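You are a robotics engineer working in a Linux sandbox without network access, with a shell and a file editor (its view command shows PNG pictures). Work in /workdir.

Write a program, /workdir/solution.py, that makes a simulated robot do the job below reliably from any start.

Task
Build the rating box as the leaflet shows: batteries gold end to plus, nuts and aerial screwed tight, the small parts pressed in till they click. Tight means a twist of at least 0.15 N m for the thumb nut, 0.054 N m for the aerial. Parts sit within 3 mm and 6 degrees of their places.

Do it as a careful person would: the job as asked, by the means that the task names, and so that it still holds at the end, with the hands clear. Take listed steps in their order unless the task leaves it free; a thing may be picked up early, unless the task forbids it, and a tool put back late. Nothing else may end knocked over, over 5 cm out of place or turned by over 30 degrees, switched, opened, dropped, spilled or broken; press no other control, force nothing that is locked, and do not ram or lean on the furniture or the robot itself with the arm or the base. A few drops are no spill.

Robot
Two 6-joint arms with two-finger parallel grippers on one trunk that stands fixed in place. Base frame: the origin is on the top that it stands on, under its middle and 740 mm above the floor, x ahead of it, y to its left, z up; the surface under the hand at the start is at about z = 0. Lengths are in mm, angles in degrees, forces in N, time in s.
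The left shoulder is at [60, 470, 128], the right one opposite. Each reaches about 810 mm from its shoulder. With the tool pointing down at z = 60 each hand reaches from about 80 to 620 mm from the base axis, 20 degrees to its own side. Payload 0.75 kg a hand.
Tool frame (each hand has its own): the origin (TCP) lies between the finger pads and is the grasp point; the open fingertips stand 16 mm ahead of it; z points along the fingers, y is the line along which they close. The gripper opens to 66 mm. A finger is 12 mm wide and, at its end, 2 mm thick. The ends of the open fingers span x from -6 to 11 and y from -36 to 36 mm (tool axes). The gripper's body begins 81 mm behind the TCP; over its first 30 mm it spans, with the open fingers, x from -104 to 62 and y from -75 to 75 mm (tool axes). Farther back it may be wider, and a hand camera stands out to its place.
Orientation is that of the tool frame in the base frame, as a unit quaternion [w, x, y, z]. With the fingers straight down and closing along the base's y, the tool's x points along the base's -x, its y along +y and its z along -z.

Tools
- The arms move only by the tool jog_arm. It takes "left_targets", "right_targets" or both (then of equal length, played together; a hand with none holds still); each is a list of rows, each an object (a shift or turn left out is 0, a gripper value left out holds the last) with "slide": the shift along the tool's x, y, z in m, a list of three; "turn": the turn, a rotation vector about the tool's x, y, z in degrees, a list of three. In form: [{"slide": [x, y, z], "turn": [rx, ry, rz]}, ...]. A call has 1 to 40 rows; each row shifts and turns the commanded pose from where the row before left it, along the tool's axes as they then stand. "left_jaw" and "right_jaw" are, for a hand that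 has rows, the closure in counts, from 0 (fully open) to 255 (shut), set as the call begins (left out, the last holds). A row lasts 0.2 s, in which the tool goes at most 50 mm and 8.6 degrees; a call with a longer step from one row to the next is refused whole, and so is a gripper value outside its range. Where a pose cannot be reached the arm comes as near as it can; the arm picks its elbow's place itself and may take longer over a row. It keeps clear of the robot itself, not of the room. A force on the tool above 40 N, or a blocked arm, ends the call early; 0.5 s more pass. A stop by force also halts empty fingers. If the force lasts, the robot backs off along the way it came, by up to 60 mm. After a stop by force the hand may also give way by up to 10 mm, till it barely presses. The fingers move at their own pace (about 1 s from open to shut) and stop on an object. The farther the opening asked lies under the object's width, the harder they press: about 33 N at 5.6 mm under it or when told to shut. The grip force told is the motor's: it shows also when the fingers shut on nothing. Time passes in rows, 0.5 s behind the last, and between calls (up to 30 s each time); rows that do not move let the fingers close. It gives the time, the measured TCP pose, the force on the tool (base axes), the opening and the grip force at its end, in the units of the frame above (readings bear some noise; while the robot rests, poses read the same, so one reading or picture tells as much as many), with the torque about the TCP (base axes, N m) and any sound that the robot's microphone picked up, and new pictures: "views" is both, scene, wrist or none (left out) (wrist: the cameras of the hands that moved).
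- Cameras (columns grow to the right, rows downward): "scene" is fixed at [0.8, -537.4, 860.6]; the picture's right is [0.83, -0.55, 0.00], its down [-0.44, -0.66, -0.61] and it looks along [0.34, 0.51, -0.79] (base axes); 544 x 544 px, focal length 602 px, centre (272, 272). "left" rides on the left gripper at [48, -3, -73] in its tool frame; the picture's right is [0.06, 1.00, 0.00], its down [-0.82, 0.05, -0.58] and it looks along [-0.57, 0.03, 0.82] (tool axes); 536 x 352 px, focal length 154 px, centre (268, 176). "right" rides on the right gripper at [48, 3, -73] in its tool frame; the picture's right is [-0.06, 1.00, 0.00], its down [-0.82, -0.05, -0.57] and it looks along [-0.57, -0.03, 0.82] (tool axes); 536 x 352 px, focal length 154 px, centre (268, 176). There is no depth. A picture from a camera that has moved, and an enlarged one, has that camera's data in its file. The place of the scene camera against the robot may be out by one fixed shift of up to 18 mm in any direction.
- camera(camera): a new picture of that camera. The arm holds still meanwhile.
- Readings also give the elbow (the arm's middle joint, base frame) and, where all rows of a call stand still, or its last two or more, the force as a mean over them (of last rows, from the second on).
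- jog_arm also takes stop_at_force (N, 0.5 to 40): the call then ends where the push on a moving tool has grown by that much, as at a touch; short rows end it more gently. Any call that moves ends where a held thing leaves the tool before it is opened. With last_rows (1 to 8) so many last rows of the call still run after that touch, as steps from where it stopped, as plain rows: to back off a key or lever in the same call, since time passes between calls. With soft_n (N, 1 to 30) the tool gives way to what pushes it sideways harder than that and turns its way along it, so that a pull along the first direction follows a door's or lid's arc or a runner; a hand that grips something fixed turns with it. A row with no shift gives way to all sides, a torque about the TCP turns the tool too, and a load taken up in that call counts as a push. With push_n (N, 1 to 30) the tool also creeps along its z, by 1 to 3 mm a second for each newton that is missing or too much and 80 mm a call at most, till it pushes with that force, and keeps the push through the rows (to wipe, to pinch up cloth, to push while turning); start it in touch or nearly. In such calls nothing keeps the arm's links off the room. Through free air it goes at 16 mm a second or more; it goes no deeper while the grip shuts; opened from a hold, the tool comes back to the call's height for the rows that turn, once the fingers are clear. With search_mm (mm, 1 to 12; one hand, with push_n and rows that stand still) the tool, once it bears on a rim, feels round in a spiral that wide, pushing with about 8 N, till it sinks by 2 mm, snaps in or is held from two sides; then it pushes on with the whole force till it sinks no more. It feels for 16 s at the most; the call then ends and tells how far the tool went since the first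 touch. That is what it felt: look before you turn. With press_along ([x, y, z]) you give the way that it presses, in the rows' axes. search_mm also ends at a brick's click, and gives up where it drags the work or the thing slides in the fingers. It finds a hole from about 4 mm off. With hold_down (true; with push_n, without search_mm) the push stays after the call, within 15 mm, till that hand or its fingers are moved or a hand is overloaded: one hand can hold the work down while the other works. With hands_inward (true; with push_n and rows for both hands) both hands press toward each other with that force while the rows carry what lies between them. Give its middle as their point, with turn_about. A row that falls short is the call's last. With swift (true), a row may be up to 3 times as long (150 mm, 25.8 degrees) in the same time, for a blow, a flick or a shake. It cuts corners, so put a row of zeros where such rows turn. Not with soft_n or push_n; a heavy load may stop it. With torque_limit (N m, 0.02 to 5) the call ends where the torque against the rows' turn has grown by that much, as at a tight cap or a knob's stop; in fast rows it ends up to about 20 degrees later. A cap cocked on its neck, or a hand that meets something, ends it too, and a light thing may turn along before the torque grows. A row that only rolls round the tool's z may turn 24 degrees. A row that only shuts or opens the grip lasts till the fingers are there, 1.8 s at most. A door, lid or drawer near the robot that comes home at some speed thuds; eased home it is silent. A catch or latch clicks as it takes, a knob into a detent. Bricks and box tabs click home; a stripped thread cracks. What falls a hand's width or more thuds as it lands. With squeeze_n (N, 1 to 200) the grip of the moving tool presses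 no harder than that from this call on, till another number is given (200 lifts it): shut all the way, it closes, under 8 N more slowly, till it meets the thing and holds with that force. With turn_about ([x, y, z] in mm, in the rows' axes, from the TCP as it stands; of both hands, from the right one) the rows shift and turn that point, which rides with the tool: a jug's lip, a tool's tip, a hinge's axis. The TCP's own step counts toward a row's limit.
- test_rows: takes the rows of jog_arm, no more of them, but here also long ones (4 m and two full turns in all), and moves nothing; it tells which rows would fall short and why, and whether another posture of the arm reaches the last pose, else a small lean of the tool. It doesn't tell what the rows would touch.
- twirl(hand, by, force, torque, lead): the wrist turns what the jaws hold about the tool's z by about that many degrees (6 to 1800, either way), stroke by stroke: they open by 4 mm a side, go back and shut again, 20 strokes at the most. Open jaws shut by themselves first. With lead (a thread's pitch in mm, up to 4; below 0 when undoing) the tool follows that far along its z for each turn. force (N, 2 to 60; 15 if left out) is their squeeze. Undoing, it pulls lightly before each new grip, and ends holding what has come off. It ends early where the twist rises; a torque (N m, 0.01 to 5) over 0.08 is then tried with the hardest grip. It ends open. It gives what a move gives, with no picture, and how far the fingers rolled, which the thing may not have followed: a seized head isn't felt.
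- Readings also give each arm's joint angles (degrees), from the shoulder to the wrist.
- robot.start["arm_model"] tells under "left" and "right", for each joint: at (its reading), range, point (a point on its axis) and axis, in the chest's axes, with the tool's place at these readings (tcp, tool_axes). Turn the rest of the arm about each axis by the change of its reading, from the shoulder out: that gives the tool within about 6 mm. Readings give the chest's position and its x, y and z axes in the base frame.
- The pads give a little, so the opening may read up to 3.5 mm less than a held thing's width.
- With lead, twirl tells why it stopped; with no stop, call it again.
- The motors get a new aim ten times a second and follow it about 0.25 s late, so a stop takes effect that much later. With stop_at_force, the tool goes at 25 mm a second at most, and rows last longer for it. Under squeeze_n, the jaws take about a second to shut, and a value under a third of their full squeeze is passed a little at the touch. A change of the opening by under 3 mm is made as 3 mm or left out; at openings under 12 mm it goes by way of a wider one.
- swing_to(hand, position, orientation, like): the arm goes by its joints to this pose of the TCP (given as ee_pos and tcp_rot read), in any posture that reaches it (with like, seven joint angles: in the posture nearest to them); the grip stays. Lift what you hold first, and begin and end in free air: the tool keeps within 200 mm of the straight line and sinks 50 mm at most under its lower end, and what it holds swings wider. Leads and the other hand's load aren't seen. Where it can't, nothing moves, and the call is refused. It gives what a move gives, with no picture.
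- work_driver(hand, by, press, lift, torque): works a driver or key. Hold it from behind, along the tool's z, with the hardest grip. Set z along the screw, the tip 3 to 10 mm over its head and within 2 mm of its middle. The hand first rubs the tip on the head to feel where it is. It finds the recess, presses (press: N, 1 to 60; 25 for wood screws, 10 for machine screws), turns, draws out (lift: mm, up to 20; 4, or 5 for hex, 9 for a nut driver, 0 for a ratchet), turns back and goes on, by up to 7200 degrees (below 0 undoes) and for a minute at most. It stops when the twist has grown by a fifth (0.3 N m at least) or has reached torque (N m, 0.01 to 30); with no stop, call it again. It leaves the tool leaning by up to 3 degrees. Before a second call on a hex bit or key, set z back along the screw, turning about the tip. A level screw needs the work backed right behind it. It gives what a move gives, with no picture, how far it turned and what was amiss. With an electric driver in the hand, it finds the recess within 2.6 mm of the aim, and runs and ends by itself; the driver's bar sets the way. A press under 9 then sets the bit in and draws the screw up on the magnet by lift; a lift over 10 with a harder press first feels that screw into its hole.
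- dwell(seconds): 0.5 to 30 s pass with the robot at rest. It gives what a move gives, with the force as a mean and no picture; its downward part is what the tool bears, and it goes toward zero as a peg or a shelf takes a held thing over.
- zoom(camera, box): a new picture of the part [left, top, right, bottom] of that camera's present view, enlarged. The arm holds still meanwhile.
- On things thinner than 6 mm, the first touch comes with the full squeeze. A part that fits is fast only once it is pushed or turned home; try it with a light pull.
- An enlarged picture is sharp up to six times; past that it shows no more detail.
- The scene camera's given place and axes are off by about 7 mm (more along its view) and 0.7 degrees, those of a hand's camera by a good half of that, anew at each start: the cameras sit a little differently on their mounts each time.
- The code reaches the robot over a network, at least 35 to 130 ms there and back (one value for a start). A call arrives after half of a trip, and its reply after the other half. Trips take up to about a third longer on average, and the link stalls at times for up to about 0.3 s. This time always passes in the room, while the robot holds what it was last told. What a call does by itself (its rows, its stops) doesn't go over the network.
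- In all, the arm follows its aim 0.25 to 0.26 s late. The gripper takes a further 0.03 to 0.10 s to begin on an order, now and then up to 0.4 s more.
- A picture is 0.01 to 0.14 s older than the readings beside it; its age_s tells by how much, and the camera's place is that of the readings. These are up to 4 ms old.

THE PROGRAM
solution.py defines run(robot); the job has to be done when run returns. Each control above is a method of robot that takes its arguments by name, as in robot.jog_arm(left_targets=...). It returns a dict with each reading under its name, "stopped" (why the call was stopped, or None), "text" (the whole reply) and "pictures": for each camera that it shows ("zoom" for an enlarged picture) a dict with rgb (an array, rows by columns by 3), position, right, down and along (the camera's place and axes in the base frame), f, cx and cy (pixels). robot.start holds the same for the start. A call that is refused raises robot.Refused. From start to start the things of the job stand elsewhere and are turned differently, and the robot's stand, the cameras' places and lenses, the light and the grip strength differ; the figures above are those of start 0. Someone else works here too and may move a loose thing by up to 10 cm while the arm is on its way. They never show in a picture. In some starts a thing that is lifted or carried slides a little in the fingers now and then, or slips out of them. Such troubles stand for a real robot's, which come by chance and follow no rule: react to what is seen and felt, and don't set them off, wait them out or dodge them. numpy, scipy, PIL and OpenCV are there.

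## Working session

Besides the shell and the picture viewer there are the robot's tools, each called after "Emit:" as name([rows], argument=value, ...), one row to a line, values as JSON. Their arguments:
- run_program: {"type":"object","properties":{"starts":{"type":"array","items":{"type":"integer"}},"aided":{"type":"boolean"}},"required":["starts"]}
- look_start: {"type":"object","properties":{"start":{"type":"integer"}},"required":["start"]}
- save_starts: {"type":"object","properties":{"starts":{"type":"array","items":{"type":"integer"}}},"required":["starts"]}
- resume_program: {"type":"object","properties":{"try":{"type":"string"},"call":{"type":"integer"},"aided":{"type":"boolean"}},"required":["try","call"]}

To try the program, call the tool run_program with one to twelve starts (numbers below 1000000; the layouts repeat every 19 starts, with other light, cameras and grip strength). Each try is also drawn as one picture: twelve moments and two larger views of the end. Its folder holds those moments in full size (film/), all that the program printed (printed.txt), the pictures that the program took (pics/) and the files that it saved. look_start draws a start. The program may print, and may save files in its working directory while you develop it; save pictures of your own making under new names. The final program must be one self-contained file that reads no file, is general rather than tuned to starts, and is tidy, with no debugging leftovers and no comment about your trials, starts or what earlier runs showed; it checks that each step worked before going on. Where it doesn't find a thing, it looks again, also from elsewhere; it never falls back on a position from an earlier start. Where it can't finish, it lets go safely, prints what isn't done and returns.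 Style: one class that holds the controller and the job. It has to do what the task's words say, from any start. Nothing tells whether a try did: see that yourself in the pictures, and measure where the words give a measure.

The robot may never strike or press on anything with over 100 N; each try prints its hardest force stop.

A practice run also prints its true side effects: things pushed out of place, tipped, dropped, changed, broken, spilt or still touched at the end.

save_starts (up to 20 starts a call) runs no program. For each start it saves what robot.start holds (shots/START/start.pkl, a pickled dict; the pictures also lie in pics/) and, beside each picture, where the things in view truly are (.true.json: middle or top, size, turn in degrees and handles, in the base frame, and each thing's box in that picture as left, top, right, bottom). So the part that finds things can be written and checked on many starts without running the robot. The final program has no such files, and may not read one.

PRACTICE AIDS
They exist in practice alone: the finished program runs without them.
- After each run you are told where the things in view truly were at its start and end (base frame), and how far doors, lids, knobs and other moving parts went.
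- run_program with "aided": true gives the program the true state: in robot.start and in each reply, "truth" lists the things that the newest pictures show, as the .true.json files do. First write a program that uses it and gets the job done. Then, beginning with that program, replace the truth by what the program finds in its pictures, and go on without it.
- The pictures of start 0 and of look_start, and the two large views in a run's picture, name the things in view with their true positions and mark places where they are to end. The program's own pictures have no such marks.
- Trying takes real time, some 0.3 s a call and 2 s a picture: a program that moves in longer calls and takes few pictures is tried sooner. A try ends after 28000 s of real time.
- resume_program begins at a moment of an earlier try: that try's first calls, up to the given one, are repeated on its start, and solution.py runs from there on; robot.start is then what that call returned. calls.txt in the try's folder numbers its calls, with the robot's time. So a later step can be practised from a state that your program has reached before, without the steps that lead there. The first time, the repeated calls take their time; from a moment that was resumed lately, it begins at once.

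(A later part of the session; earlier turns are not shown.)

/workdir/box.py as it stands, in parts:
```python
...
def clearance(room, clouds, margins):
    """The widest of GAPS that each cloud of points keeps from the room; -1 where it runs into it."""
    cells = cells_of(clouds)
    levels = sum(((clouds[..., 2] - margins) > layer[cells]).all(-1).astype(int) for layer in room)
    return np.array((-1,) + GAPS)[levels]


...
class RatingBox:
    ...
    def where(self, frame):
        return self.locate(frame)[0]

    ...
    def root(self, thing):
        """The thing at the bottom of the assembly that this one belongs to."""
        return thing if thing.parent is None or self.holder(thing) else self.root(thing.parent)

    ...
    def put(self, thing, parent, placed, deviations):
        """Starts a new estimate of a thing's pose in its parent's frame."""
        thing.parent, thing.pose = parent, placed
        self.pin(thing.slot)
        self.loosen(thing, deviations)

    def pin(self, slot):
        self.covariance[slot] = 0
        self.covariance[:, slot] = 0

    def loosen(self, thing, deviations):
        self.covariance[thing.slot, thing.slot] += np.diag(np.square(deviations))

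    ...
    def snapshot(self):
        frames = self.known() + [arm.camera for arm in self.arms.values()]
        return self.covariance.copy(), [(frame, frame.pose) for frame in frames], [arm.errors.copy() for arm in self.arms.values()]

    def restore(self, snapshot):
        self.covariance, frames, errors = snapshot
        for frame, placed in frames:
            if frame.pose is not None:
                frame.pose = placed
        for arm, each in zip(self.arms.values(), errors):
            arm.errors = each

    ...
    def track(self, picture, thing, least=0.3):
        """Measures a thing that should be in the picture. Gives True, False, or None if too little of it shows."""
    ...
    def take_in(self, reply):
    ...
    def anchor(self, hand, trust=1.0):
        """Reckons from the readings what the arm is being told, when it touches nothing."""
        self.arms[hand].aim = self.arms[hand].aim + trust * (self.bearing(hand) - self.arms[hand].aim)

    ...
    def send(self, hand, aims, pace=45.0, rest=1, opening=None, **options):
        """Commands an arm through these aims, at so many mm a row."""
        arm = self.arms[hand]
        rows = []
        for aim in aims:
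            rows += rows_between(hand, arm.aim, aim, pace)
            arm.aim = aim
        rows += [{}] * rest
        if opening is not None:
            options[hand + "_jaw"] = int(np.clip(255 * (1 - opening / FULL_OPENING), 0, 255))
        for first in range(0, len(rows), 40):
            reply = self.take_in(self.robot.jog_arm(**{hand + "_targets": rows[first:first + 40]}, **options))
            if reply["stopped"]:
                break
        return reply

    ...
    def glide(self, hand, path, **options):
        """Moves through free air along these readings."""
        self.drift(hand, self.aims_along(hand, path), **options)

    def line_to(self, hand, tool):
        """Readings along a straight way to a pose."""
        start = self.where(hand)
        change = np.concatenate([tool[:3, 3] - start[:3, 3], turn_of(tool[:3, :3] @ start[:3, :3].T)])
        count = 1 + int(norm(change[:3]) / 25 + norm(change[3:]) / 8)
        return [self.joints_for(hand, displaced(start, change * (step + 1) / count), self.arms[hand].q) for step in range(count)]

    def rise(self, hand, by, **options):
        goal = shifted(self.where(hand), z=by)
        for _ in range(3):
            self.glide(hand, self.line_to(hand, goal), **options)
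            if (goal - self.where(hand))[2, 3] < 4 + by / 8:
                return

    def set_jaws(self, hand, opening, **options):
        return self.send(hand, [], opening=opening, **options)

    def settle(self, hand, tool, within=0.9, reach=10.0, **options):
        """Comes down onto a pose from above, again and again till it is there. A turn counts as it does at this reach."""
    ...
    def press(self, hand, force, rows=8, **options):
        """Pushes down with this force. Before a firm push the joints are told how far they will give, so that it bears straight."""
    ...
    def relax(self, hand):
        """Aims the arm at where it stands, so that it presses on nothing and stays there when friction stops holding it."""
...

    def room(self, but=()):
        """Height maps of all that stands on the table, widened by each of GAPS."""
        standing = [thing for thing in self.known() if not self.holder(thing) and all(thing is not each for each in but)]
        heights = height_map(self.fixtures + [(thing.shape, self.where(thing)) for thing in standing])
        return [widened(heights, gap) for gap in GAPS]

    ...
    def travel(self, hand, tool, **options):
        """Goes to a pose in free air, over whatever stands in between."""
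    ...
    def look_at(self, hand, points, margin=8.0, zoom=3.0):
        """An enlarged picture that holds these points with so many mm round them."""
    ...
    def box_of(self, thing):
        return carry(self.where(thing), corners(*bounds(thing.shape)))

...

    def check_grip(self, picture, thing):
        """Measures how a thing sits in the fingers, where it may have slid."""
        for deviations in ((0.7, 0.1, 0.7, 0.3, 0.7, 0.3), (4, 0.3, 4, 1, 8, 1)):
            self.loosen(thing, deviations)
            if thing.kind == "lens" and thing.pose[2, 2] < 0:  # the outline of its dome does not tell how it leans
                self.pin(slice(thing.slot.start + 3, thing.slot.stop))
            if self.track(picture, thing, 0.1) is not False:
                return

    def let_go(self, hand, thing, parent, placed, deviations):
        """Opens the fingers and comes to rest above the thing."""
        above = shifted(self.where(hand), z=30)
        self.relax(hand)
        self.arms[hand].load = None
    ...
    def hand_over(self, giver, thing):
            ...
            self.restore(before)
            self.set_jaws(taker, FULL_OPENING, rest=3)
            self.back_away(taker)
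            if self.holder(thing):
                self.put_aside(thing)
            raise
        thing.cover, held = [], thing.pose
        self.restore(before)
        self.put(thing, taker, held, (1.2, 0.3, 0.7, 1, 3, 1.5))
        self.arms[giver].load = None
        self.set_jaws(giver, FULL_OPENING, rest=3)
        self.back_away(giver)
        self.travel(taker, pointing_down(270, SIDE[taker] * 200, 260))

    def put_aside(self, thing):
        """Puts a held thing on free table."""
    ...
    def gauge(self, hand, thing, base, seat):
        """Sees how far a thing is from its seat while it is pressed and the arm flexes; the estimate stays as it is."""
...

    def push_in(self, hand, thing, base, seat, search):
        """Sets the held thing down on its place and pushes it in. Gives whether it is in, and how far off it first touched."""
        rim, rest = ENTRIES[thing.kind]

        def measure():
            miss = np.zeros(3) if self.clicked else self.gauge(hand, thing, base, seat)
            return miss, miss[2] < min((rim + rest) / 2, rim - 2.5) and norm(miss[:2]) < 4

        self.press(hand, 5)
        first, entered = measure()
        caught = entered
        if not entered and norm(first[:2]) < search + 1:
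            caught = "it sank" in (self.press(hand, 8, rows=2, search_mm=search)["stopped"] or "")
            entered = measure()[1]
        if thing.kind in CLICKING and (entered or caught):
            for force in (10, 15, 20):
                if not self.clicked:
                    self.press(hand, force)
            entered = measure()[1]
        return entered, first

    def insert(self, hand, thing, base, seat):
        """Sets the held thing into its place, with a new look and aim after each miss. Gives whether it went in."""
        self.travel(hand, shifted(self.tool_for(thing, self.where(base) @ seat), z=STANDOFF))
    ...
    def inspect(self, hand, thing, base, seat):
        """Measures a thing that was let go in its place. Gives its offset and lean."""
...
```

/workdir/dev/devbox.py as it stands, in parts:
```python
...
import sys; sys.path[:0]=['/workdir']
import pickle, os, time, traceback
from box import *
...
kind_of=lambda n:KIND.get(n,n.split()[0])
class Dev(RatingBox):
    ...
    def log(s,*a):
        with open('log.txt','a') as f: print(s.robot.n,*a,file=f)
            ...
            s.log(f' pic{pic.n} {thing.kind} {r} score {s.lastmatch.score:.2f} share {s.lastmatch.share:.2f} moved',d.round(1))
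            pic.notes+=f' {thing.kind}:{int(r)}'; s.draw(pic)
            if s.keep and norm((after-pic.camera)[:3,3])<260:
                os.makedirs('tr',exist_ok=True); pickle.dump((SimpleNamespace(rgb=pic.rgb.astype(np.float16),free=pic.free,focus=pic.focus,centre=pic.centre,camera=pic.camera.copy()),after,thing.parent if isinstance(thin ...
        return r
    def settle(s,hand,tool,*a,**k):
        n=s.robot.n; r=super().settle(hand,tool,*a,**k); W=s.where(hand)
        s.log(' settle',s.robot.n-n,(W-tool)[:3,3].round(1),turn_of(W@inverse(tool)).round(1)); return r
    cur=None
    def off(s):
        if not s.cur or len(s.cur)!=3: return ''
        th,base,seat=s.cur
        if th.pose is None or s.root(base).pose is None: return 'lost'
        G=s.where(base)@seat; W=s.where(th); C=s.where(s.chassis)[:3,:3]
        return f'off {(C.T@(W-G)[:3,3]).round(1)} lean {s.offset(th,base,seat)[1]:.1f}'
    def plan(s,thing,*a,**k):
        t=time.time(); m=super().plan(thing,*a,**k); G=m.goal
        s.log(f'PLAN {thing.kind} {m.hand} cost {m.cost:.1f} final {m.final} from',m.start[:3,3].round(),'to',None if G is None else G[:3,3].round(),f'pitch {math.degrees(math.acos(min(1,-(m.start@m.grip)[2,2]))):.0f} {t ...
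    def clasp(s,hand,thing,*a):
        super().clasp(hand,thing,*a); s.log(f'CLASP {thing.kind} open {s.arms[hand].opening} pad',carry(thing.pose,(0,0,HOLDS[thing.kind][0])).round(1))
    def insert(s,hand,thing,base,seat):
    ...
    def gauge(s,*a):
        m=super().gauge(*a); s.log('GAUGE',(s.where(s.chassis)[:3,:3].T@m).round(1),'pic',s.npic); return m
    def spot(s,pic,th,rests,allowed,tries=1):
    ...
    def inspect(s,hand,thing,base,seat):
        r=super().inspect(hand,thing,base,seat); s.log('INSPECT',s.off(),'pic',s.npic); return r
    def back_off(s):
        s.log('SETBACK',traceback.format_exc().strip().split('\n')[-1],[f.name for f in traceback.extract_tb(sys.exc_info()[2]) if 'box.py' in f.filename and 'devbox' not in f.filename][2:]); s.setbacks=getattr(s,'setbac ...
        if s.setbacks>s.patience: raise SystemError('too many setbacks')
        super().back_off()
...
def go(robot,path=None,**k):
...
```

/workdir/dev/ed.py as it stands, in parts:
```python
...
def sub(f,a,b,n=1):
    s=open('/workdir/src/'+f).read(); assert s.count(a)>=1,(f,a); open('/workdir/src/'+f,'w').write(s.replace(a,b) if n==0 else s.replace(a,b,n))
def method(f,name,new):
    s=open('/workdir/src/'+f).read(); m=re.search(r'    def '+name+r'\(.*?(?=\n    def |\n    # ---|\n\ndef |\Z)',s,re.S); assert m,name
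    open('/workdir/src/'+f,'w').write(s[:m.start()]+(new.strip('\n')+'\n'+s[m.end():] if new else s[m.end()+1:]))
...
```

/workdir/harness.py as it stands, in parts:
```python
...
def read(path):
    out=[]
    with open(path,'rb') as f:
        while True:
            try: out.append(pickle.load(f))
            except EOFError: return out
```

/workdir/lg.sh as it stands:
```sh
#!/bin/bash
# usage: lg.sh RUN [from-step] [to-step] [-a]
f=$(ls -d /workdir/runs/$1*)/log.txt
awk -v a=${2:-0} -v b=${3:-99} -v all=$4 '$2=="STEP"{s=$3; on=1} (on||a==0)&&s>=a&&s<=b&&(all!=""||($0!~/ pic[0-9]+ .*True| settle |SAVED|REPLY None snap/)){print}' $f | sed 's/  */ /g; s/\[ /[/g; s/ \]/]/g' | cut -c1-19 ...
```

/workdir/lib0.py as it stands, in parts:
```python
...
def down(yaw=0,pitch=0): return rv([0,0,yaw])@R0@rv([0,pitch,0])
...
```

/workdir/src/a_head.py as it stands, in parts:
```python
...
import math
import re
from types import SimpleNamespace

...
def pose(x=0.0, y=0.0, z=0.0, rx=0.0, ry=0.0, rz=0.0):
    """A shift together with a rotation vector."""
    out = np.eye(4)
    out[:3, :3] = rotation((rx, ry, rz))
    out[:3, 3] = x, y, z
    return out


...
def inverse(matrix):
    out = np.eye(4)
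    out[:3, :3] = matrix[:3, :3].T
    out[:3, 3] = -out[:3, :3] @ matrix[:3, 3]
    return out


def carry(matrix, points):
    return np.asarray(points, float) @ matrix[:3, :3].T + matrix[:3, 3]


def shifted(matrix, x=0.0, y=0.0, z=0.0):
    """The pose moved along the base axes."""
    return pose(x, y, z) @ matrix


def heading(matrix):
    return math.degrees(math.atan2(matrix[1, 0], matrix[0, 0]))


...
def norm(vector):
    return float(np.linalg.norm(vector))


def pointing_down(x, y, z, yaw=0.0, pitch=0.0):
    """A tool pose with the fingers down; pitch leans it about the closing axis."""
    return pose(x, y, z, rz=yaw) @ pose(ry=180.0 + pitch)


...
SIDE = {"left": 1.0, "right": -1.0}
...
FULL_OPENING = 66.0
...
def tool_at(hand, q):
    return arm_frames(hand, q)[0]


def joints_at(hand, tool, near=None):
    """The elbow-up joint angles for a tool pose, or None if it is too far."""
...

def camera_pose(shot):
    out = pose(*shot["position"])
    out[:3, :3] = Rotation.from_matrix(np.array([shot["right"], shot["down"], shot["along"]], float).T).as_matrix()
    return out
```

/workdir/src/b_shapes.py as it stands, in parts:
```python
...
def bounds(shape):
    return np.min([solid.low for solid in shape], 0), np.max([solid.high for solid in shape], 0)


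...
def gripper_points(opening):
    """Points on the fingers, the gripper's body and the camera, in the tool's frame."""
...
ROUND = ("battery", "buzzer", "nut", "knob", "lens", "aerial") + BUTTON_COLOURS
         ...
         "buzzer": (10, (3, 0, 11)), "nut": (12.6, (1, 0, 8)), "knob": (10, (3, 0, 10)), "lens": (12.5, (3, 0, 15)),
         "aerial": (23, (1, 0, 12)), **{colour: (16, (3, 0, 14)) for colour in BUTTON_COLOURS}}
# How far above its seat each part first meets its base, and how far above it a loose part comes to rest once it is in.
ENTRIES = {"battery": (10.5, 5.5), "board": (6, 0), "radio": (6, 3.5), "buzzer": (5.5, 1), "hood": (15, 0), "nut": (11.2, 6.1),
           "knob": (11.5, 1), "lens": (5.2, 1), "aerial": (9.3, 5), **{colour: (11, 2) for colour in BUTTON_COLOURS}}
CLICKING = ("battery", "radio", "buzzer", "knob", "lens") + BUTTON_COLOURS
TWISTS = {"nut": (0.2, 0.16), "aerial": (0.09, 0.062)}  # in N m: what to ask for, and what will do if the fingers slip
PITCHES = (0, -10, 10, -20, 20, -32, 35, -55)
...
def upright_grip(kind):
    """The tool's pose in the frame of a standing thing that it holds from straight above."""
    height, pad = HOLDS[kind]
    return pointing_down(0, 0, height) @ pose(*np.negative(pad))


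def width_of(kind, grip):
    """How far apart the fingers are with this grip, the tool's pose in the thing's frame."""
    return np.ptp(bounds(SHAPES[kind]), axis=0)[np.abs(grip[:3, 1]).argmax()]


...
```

View /workdir/v/a.png

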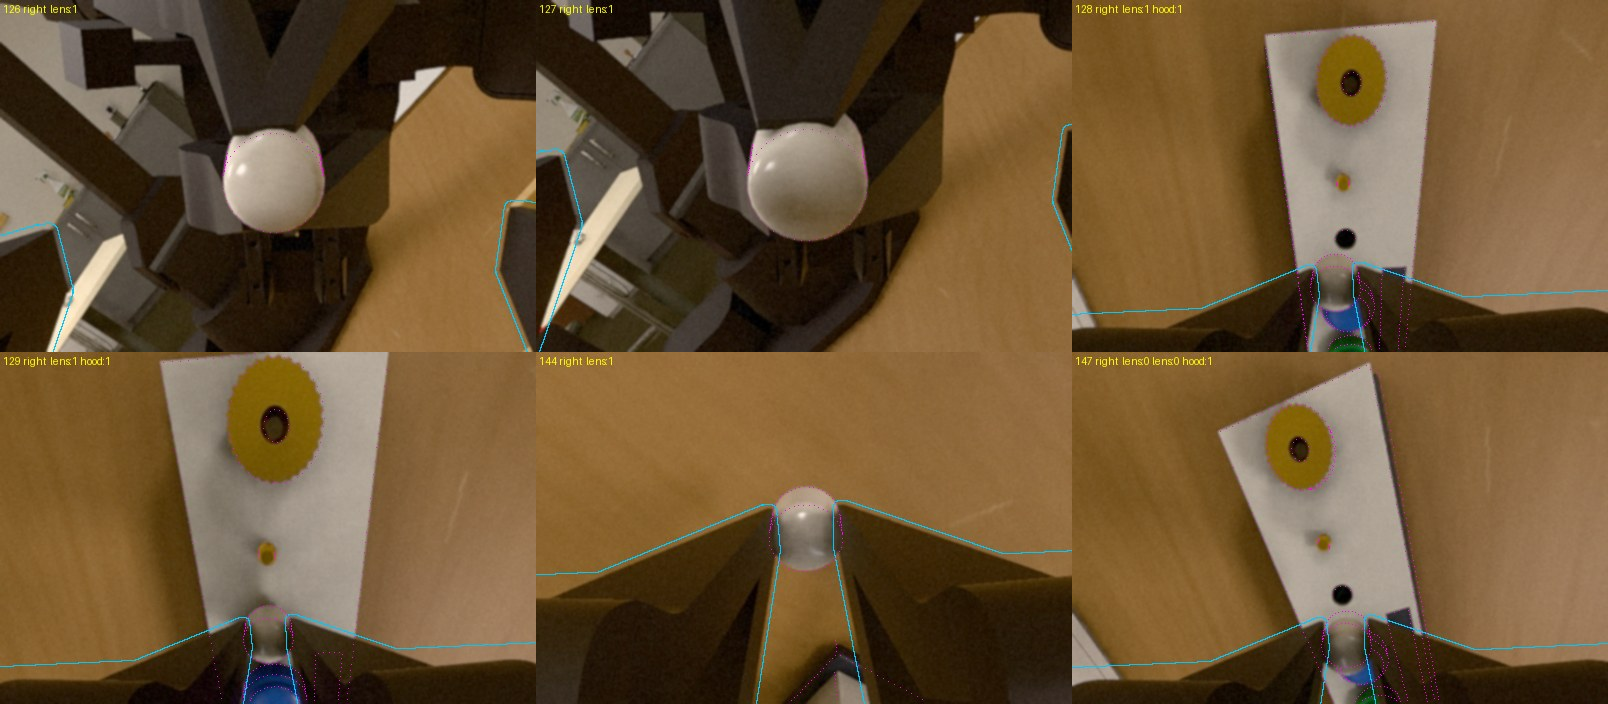

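```bash
cd /workdir && python - <<'E'
import sys; sys.path[:0]=['dev']
from ed import *
sub('b_shapes.py','''TWISTS = {"nut": (0.2, 0.16), "aerial": (0.09, 0.062)}  # in N m: what to ask for, and what will do if the fingers slip''',
'''# For each screwed part: the twist that counts as tight (N m), the thread's pitch, and the degrees a row at which it is run down.
THREADS = {"nut": (0.15, 1.25, 22.0), "aerial": (0.054, 1.0, 6.0)}''')
sub('b_shapes.py','"aerial": (23, (1, 0, 12))','"aerial": (24, (1.3, 0, 12))')
sub('b_shapes.py','"nut": (11.2, 6.1)','"nut": (11.2, 7)')
sub('b_shapes.py','"aerial": (9.3, 5)','"aerial": (9.3, 3)')
for f in('g_plan.py','i_job.py'): sub(f,'TWISTS','THREADS',0)
sub('a_head.py','''def camera_pose(shot):''','''def jaw_counts(opening):
    return int(np.clip(255 * (1 - opening / FULL_OPENING), 0, 255))


def camera_pose(shot):''')
sub('e_motion.py','int(np.clip(255 * (1 - opening / FULL_OPENING), 0, 255))','jaw_counts(opening)')
sub('e_motion.py','''    def room(self''','''    def roll(self, hand, by, step, opening, **options):
        """Sets the fingers, and then rolls the wrist by so many degrees a row. Gives whether it was stopped."""
        arm = self.arms[hand]
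        count = math.ceil(abs(by) / step)
        rows = [{}] * 2 + [{"turn": [0, 0, by / count]} for _ in range(count)]
        reply = self.take_in(self.robot.jog_arm(**{hand + "_targets": rows, hand + "_jaw": jaw_counts(opening)}, **options))
        arm.aim = arm.q if reply["stopped"] else arm.aim - (0, 0, 0, 0, 0, SIDE[hand] * by)
        return bool(reply["stopped"])

    def room(self''')
method('h_handle.py','check_grip','''
    def check_grip(self, picture, thing):
        """Measures how a thing sits in the fingers, where it may have slid. Gives whether that could be seen."""
        before = self.snapshot()
        for deviations in ((0.7, 0.1, 0.7, 0.3, 0.7, 0.3), (4, 0.3, 4, 1, 8, 1)):
            self.loosen(thing, deviations)
            if thing.kind == "lens" and thing.pose[2, 2] < 0:  # the outline of its dome does not tell how it leans
                self.pin(slice(thing.slot.start + 3, thing.slot.stop))
            if self.track(picture, thing, 0.1):
                return True
        self.restore(before)
        return False
''')
sub('h_handle.py','''        self.put(thing, taker, held, (1.2, 0.3, 0.7, 1, 3, 1.5))''','''        self.put(thing, taker, held, (1.5, 0.3, 2.5, 0, 0, 0))''')
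sub('h_handle.py','''        self.travel(taker, pointing_down(270, SIDE[taker] * 200, 260))

''','''        self.travel(taker, pointing_down(240, SIDE[taker] * 300, 260))
        self.check_grip(self.look_at(taker, self.box_of(thing), zoom=4), thing)

''')
method('h_handle.py','push_in','''
    def push_in(self, hand, thing, base, seat, search):
        """Sets the held thing down on its place and pushes it in. Gives whether it is in, and how far off it first touched."""
        rim, rest = ENTRIES[thing.kind]

        def measure():
            miss = np.zeros(3) if self.clicked else self.gauge(hand, thing, base, seat)
            return miss, miss[2] < min((rim + rest) / 2, rim - 2.5) and norm(miss[:2]) < 4

        self.press(hand, 5, 11)
        first, entered = measure()
        caught = entered
        if not entered and norm(first[:2]) < search + 1:
            caught = "it sank" in (self.press(hand, 8, rows=2, search_mm=search)["stopped"] or "")
            miss, entered = measure()
            caught |= thing.kind in ROUND and norm(miss[:2]) < 2
        if thing.kind in CLICKING and (entered or caught):
            for force in (10, 15, 20):
                if not self.clicked:
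                    self.press(hand, force)
            entered = measure()[1]
        return entered, first
''')
method('h_handle.py','screw','''
    def roll_range(self, hand):
        """How far the wrist can roll back and forth from where it is, with the hand clear of everything."""
        tool, room, points = self.where(hand), self.room(), gripper_points(30)
        ends = []
        for turns in np.outer((-1, 1), np.arange(20, 111, 10)):
            clouds = np.array([carry(tool @ pose(rz=turn), points[points[:, 2] < -60]) for turn in turns])
            free = (clearance(room, clouds, 10) >= 8) & (np.abs(self.arms[hand].q[5] - SIDE[hand] * turns) < 155)
            ends.append(turns[max(np.append(free, False).argmin() - 1, 0)])
        return ends

    def run_down(self, hand, thing, opening, by):
        """Turns a thing on its thread, stroke by stroke, till it resists. Gives how far it was turned."""
        arm, (twist, pitch, step) = self.arms[hand], THREADS[thing.kind]
        start, end = self.roll_range(hand)[::int(np.sign(by))]
        middle, turned, at = arm.q[5], 0, 0
        while abs(turned) < abs(by):
            stopped = self.roll(hand, end - at, step, 0, torque_limit=0.05 + twist / 3 if by > 0 else 1.0)
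            stroke = SIDE[hand] * (middle - arm.q[5]) - at
            turned, at = turned + stroke, at + stroke
            if stopped:
                break
            self.send(hand, [joints_at(hand, tool_at(hand, arm.aim) @ pose(z=pitch * stroke / 360), arm.aim)], opening=opening)
            self.roll(hand, start - at, 22, opening)
            at = start
        self.set_jaws(hand, opening, rest=3)
        self.roll(hand, -at, 22, opening)
        return turned

    def tighten(self, hand, thing, opening):
        """Turns a thing on in small steps while the wrist feels the twist. Gives the highest twist that it held."""
        def felt_after_step(jaws):
            self.roll(hand, 2.5, 2.5, jaws)
            return self.arms[hand].torque[2]

        self.roll(hand, -20, 22, opening)
        friction = np.mean([felt_after_step(opening) for _ in range(4)])
        felt, twist = [felt_after_step(0), felt_after_step(0)], 0
        while len(felt) < 10 and twist < THREADS[thing.kind][0] + 0.06:
            felt.append(felt_after_step(0))
            twist = max(twist, np.mean(felt[-3:]) - friction)
        self.set_jaws(hand, opening, rest=3)
        return twist

    def screw(self, hand, thing, base, seat):
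        """Turns a thing that stands on its thread till it is down and tight, centring the fingers anew for each bout."""
        enough, pitch, _ = THREADS[thing.kind]
        grip = pose(rz=heading(inverse(self.where(base) @ seat) @ self.where(hand)) + 180) @ upright_grip(thing.kind)
        opening = width_of(thing.kind, grip) + 8
        height, resisted, stuck = ENTRIES[thing.kind][1], False, 0
        self.arms[hand].load = None
        for _ in range(12):
            twist, turned, before = 0, 0, height
            self.relax(hand)
            if resisted and height < 2:
                twist, resisted = self.tighten(hand, thing, opening), False
            else:
                by = -500 if stuck == 2 else 1300
                turned = self.run_down(hand, thing, opening, by)
                resisted = 0 <= turned < by
            self.put(thing, base, shifted(seat, z=max(height - pitch * turned / 360, 0)), (0.3, 0.3, 1, 0.5, 0.5, 0))
            self.loosen(self.root(base), (1.5, 1.5, 0, 0, 0, 0.5))
            self.anchor(hand)
            self.glide(hand, self.line_to(hand, shifted(self.where(thing) @ grip, z=16)), pace=6)
            height = max(self.inspect(hand, thing, base, seat)[0][2], 0)
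            if twist > enough + 0.025 and height < 2:
                thing.fitted = True
                self.rise(hand, bounds(thing.shape)[1][2], pace=10)
                return
            stuck = (stuck + 1) % 3 if height > max(before - 0.7, 2) else 0
            self.settle(hand, self.where(thing) @ grip, 0.6)
        raise RuntimeError(f"the {thing.kind} does not get tight")
''')
sub('a_head.py','import re\n','')
s=open('dev/devbox.py').read()
s=s.replace("import pickle, os,","import re, pickle, os,")
s=s.replace("""    def back_off(s):""","""    def roll(s,hand,by,step,opening,**k):
        r=super().roll(hand,by,step,opening,**k); s.felt=getattr(s,'felt',[])+[s.arms[hand].torque[2]]; return r
    def run_down(s,hand,*a):
        s.felt=[]; W=s.where(hand); r=super().run_down(hand,*a); s.log('RUNDOWN',round(r),np.array(s.felt),'from z',W[2,3].round(1),'drift',(s.where(hand)-W)[:3,3].round(1)); return r
    def tighten(s,hand,*a):
        s.felt=[]; W=s.where(hand); r=super().tighten(hand,*a); s.log('TIGHTEN',round(r,3),np.array(s.felt),'from z',W[2,3].round(1),'drift',(s.where(hand)-W)[:3,3].round(1)); return r
    def back_off(s):""")
s=s.replace("""s.log('INSPECT',s.off(),'pic',s.npic)""","""s.log('INSPECT',s.off(),'pic',s.npic,'true',s.truez(thing))""")
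s=s.replace("""(s.where(s.chassis)[:3,:3].T@m).round(1),'pic',s.npic)""","""(s.where(s.chassis)[:3,:3].T@m).round(1),'pic',s.npic,'true',s.truez(a[1]))""")
s=s.replace("""    cur=None
""","""    cur=None
    def truez(s,th):
        T=[t for t in s.truth if kind_of(t['name'])==th.kind and norm(np.subtract(t['centre'],s.where(th)[:3,3])[:2])<30] if th.pose is not None else []
        return [(t['centre'][2],t['tilt']) for t in T]
""")
open('dev/devbox.py','w').write(s)
E
./build.sh; grep -n "re\.\(search\|find\)\|TWISTS" box.py; cat > solution.py <<'E'
import sys; sys.path[:0]=['/workdir/dev']
from devbox import *
def run(robot):
    go(robot,'042_start0/done13',patience=1)
E
```

```text
(no output)
```

Emit:
resume_program(try="042_start0", call=516, aided=true)

```text
start 0: the program ran to its end; ended at 1846 s after 114 calls; force stops 0; side effects: none; picture: runs/049_start0/film.png
truly, at the start (base frame, mm): rating box chassis middle [363.0, 20.0, 33.0], turned -83.0 degrees; circuit board middle [309.0, 278.0, 22.0], turned -78.0 degrees; rating box hood middle [491.0, 26.0, 28.0], turned -88.0 degrees; battery middle [385.0, 309.0, 15.0], turned -77.0 degrees; battery middle [434.0, 320.0, 15.0], turned -77.0 degrees; radio module middle [129.0, 310.0, 8.0], turned -27.0 degrees; buzzer middle [198.0, 73.0, 8.0], turned -68.0 degrees; thumb nut middle [132.0, 98.0, 9.0], turned 162.0 degrees; thumb nut middle [186.0, 240.0, 9.0], turned -13.0 degrees; red push button middle [260.0, -108.0, 12.0], turned -95.0 degrees; orange push button middle [515.0, -377.0, 12.0], turned 170.0 degrees; yellow push button middle [415.0, -296.0, 12.0], turned 139.0 degrees; green push button middle [222.0, -285.0, 12.0], turned 146.0 degrees; blue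 push button middle [436.0, -383.0, 12.0], turned 160.0 degrees; volume knob middle [228.0, -176.0, 9.0], turned -62.0 degrees; lamp lens middle [249.0, 43.0, 10.0], turned -14.0 degrees
truly, at the end (base frame, mm): rating box chassis middle [362.0, 14.0, 33.0], turned -83.0 degrees; rating box hood middle [362.0, 13.0, 37.0], turned -83.0 degrees; thumb nut middle [382.0, -137.0, 62.0], turned -137.0 degrees; thumb nut middle [343.0, 165.0, 62.0], turned -13.0 degrees; red push button middle [356.0, 87.0, 54.0], turned -93.0 degrees; orange push button middle [361.0, 53.0, 54.0], turned -155.0 degrees; yellow push button middle [365.0, 18.0, 54.0], turned -173.0 degrees; green push button middle [370.0, -17.0, 54.0], turned 94.0 degrees; blue push button middle [374.0, -51.0, 54.0], turned -137.0 degrees; volume knob middle [351.0, 126.0, 62.0], turned -114.0 degrees; lamp lens middle [378.0, -83.0, 58.0], turned 127.0 degrees; aerial middle [381.0, -107.0, 90.0], turned 170.0 degrees; board rest middle [309.0, 278.0, 9.0], turned -78.0 degrees; cell cradle middle [409.0, 314.0, 5.0], turned -77.0 degrees; module holder middle [255.0, 150.0, 6.0], turned -90.0 degrees; aerial holder middle [128.0, -86.0, 6.0], turned -58.0 degrees
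```

```bash
cd /workdir && ./lg.sh 049_start0 14 15 -a | cut -c1-220 | tail -80
```

```text
519 pic121 lens True score 0.89 share 0.92 moved [2.4 -0.3 0.1 -0.1 -0.2 -0.2]
521 settle 2 [-0.3 0.2 0.4] [-0. -0.2 0.4]
522 pic122 lens True score 0.92 share 0.93 moved [0.2 -0.3 0. -0. -0. 1.3]
524 settle 2 [0.4 0.4 -0.6] [0.1 -0.1 0.1]
527 CLASP lens open 14.4 pad [2.6 0. 15.5]
533 pic123 lens True score 0.78 share 0.87 moved [-0.2 -0. 0.2 -0.1 0. -0.1]
533 RECEIVE held [3. 0. 3.1] grip z 27.5
533 held [3. 0. 3.1]
534 pic124 lens True score 0.80 share 0.91 moved [-0.7 0. 0.2 -0.3 -0. 0.7]
535 settle 1 [-1.8 0.9 -0.3] [-0.1 -0.1 0.1]
535 held [3.3 -0.2 3.1]
536 pic125 lens True score 0.81 share 0.86 moved [0.4 0. -0.4 -0. -0. 0.3]
537 settle 1 [-0.4 0.2 -0.6] [-0.2 -0.2 0.]
541 held [2.5 -0.4 2.6]
542 pic126 lens True score 0.79 share 0.87 moved [-0.3 0. 0.2 0.1 -0.1 0.1]
544 settle 2 [0.6 -0.7 0.9] [-0. 0.1 -0.1]
544 held [2.8 -0.3 2.6]
545 pic127 lens True score 0.61 share 0.85 moved [0. 0. 0.2 -0. -0. 0.2]
546 settle 1 [0.4 -0.3 -0.5] [-0. 0.1 0.1]
547 held [2.7 0. 27.8]
547 CLASP lens open 14.1 pad [2.7 -0. 15.3]
547 RECEIVED right [2.7 0. 27.8]
552 pic128 lens True score 0.88 share 0.72 moved [-1.1 -0. -0.3 -0. 0. 0.]
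552 PLAN lens right cost 0.9 final True from [235. -301. 232.] to [387. -82. 48.] pitch 1 0s
554 pic129 lens True score 0.40 share 0.79 moved [0. 0.2 0. -0. 0. 0.]
554 pic129 hood True score 0.96 share 0.93 moved [-1.3 0.2 0.1 0.1 0.2 -0.1]
555 settle 1 [1.6 0.2 1.6] [0.2 -0.3 -0.1]
556 pic130 lens True score 0.47 share 0.80 moved [0.1 -0.5 -0.5 -0. -0. -0.]
556 pic130 hood True score 0.97 share 0.90 moved [-0.7 -0.7 -0.3 -0.1 0.1 0.]
557 settle 1 [0. 0.5 -0.7] [0.2 0. -0.1]
557 HOVER off [-0.6 0.1 8.] lean 0.1 pad [4.1 -0.1 15.9] q [51. 33. 69. -1. 79. -46.] truetilt [0]
558 PUSH 5 off [-0.1 0.1 6.3] lean 0.1 F [-0.7 -0.8 8.9] open 14.1 
559 pic131 lens True score 0.41 share 0.74 moved [0. 0.1 -0.2 -0. -0. -0.]
559 pic131 hood True score 0.91 share 0.94 moved [-0. -0.5 -0.3 0.1 0. -0.]
559 GAUGE [-0.7 0.2 6.5] pic 131 true [(62.0, 0)]
560 PUSH 8 search off [-0. 0.3 3.1] lean 0.3 F [-0.5 -1.6 11.4] open 14.1 since the first touch: [0.1, -0.1, -3.0]
561 pic132 lens True score 0.36 share 0.66 moved [0. 0.1 -0.3 -0. -0. 0.]
561 pic132 hood True score 0.96 share 0.94 moved [-0. -0.6 -0.6 0.1 -0.1 0.]
561 GAUGE [-0.7 0.4 3.4] pic 132 true [(59.0, 1)]
562 PUSH 10 off [0.2 0.3 3.2] lean 0.4 F [0.1 0.5 10.2] open 14.1 
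563 REPLY None snap 
563 PUSH 15 off [0.5 -0.1 2.2] lean 0.8 F [-1. -0.5 15.] open 14.1 click
566 LETGO z 50.3 rose [1.9 -0.5 32.4]
567 pic133 hood True score 0.94 share 0.92 moved [0.5 -0.7 -0.2 -0.1 -0.1 -0.]
567 pic133 lens True score 0.88 share 0.80 moved [-0. 0.2 -0.7 -4.4 -0.7 -0.]
567 INSPECT off [-0.1 -0. -0.5] lean 4.4 pic 133 true [(58.0, 0)]
568 TRUE chassis [362.0, 14.0] -83.0 | lens [98. 4. 58.] yaw -150 tilt 0
568 SAVED done14
568 STEP 15 aerial
568 PLAN aerial right cost 1.0 final True from [149. -104. 4.] to [390. -106. 53.] pitch 0 0s
570 pic134 aerial True score 0.82 share 0.80 moved [2.1 1.5 -1.6 -0.4 0. 5.1]
571 settle 1 [0.5 0.8 0.5] [0.2 0.2 -0.4]
572 pic135 aerial True score 0.88 share 0.76 moved [-0.4 -0.1 0. -0. 0. -0.1]
575 settle 3 [-0.1 -0.4 0.3] [-0.1 -0. -0.1]
577 CLASP aerial open 13.4 pad [1.9 -0. 12.3]
580 pic136 aerial True score 0.85 share 0.61 moved [0.3 0.3 -0.3 -0.1 0.3 -0.]
580 pic136 hood True score 0.86 share 0.92 moved [-1. 2.1 1.4 0.4 0.1 0.]
582 settle 2 [0. -0.1 0.9] [-0.3 0.1 0.]
583 pic137 aerial True score 0.84 share 0.63 moved [0. 0.1 -0.5 0.2 -0.1 0.]
583 pic137 hood True score 0.90 share 0.96 moved [-0.3 -0.2 -0. -0. -0.3 0.1]
584 settle 1 [-0.3 -0.1 -1.] [-0.2 0.2 -0.2]
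584 HOVER off [0.2 -0.5 11.8] lean 0.2 pad [1.4 -0.1 13.1] q [49. 29. 73. -2. 79. -3.] truetilt [1, 0]
585 PUSH 5 off [-0.5 0.7 0.8] lean 0.1 F [-0.3 1. 2.3] open 13.4 
586 pic138 aerial True score 0.82 share 0.53 moved [-0. 0.1 -1. -0.2 0.1 0.]
586 pic138 hood True score 0.91 share 0.95 moved [0.1 -0.1 0.1 0.1 -0.4 -0.1]
586 GAUGE [-0.7 1. -0.3] pic 138 true [(93.0, 0)]
603 REPLY stopped in row 20 (right hand): the torque grew by the amount asked; the commanded pose is now the measured one None 
605 RUNDOWN 1090 [0.05 -0.02 0.03 -0.03 0.04 0. 0.04 -0.04 0.03 -0.04 -0.1 0.03] from z 91.3 drift [-1.1 -2.9 0.3]
607 pic139 hood True score 0.92 share 0.95 moved [0.4 0.5 0.2 -0. -0.1 -0.1]
607 pic139 aerial True score 0.83 share 0.66 moved [1.3 -0.1 -0.5 0. -0.1 0.4]
607 INSPECT off [0.1 0.3 -0.4] lean 0.1 pic 139 true [(91.0, 0)]
610 settle 3 [0.1 0.5 0.5] [-0.1 0.2 0.1]
624 TIGHTEN 0.13 [-0.03 0.01 0.03 0.02 0.06 0.13 0.15 0.1 0.12 0.16 0.14 0.18] from z 89.2 drift [-1.5 -0.3 -0.1]
626 pic140 hood True score 0.92 share 0.98 moved [-0.3 0. 0. -0. -0.1 -0.2]
626 pic140 aerial True score 0.85 share 0.73 moved [1. 0.4 -0.8 0. 0.1 0.3]
626 INSPECT off [0. 0.3 -0.5] lean 0.1 pic 140 true [(90.0, 0)]
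628 TRUE chassis [362.0, 14.0] -83.0 | aerial [122. 4. 90.] yaw -107 tilt 0
628 SAVED done15
629 END 16 fitted, setbacks 0 pics 140 wall 350 robot 341 cpu 9
630 FINAL chassis [362.0, 14.0] -83.0 | board [-268. -20. 9.] yaw 5 tilt 0 | aerial [122. 4. 90.] yaw -107 tilt 0 | lens [98. 4. 58.] yaw -150 tilt 0 | knob [-113. 3. 62.] yaw -31 tilt 0 | b
```

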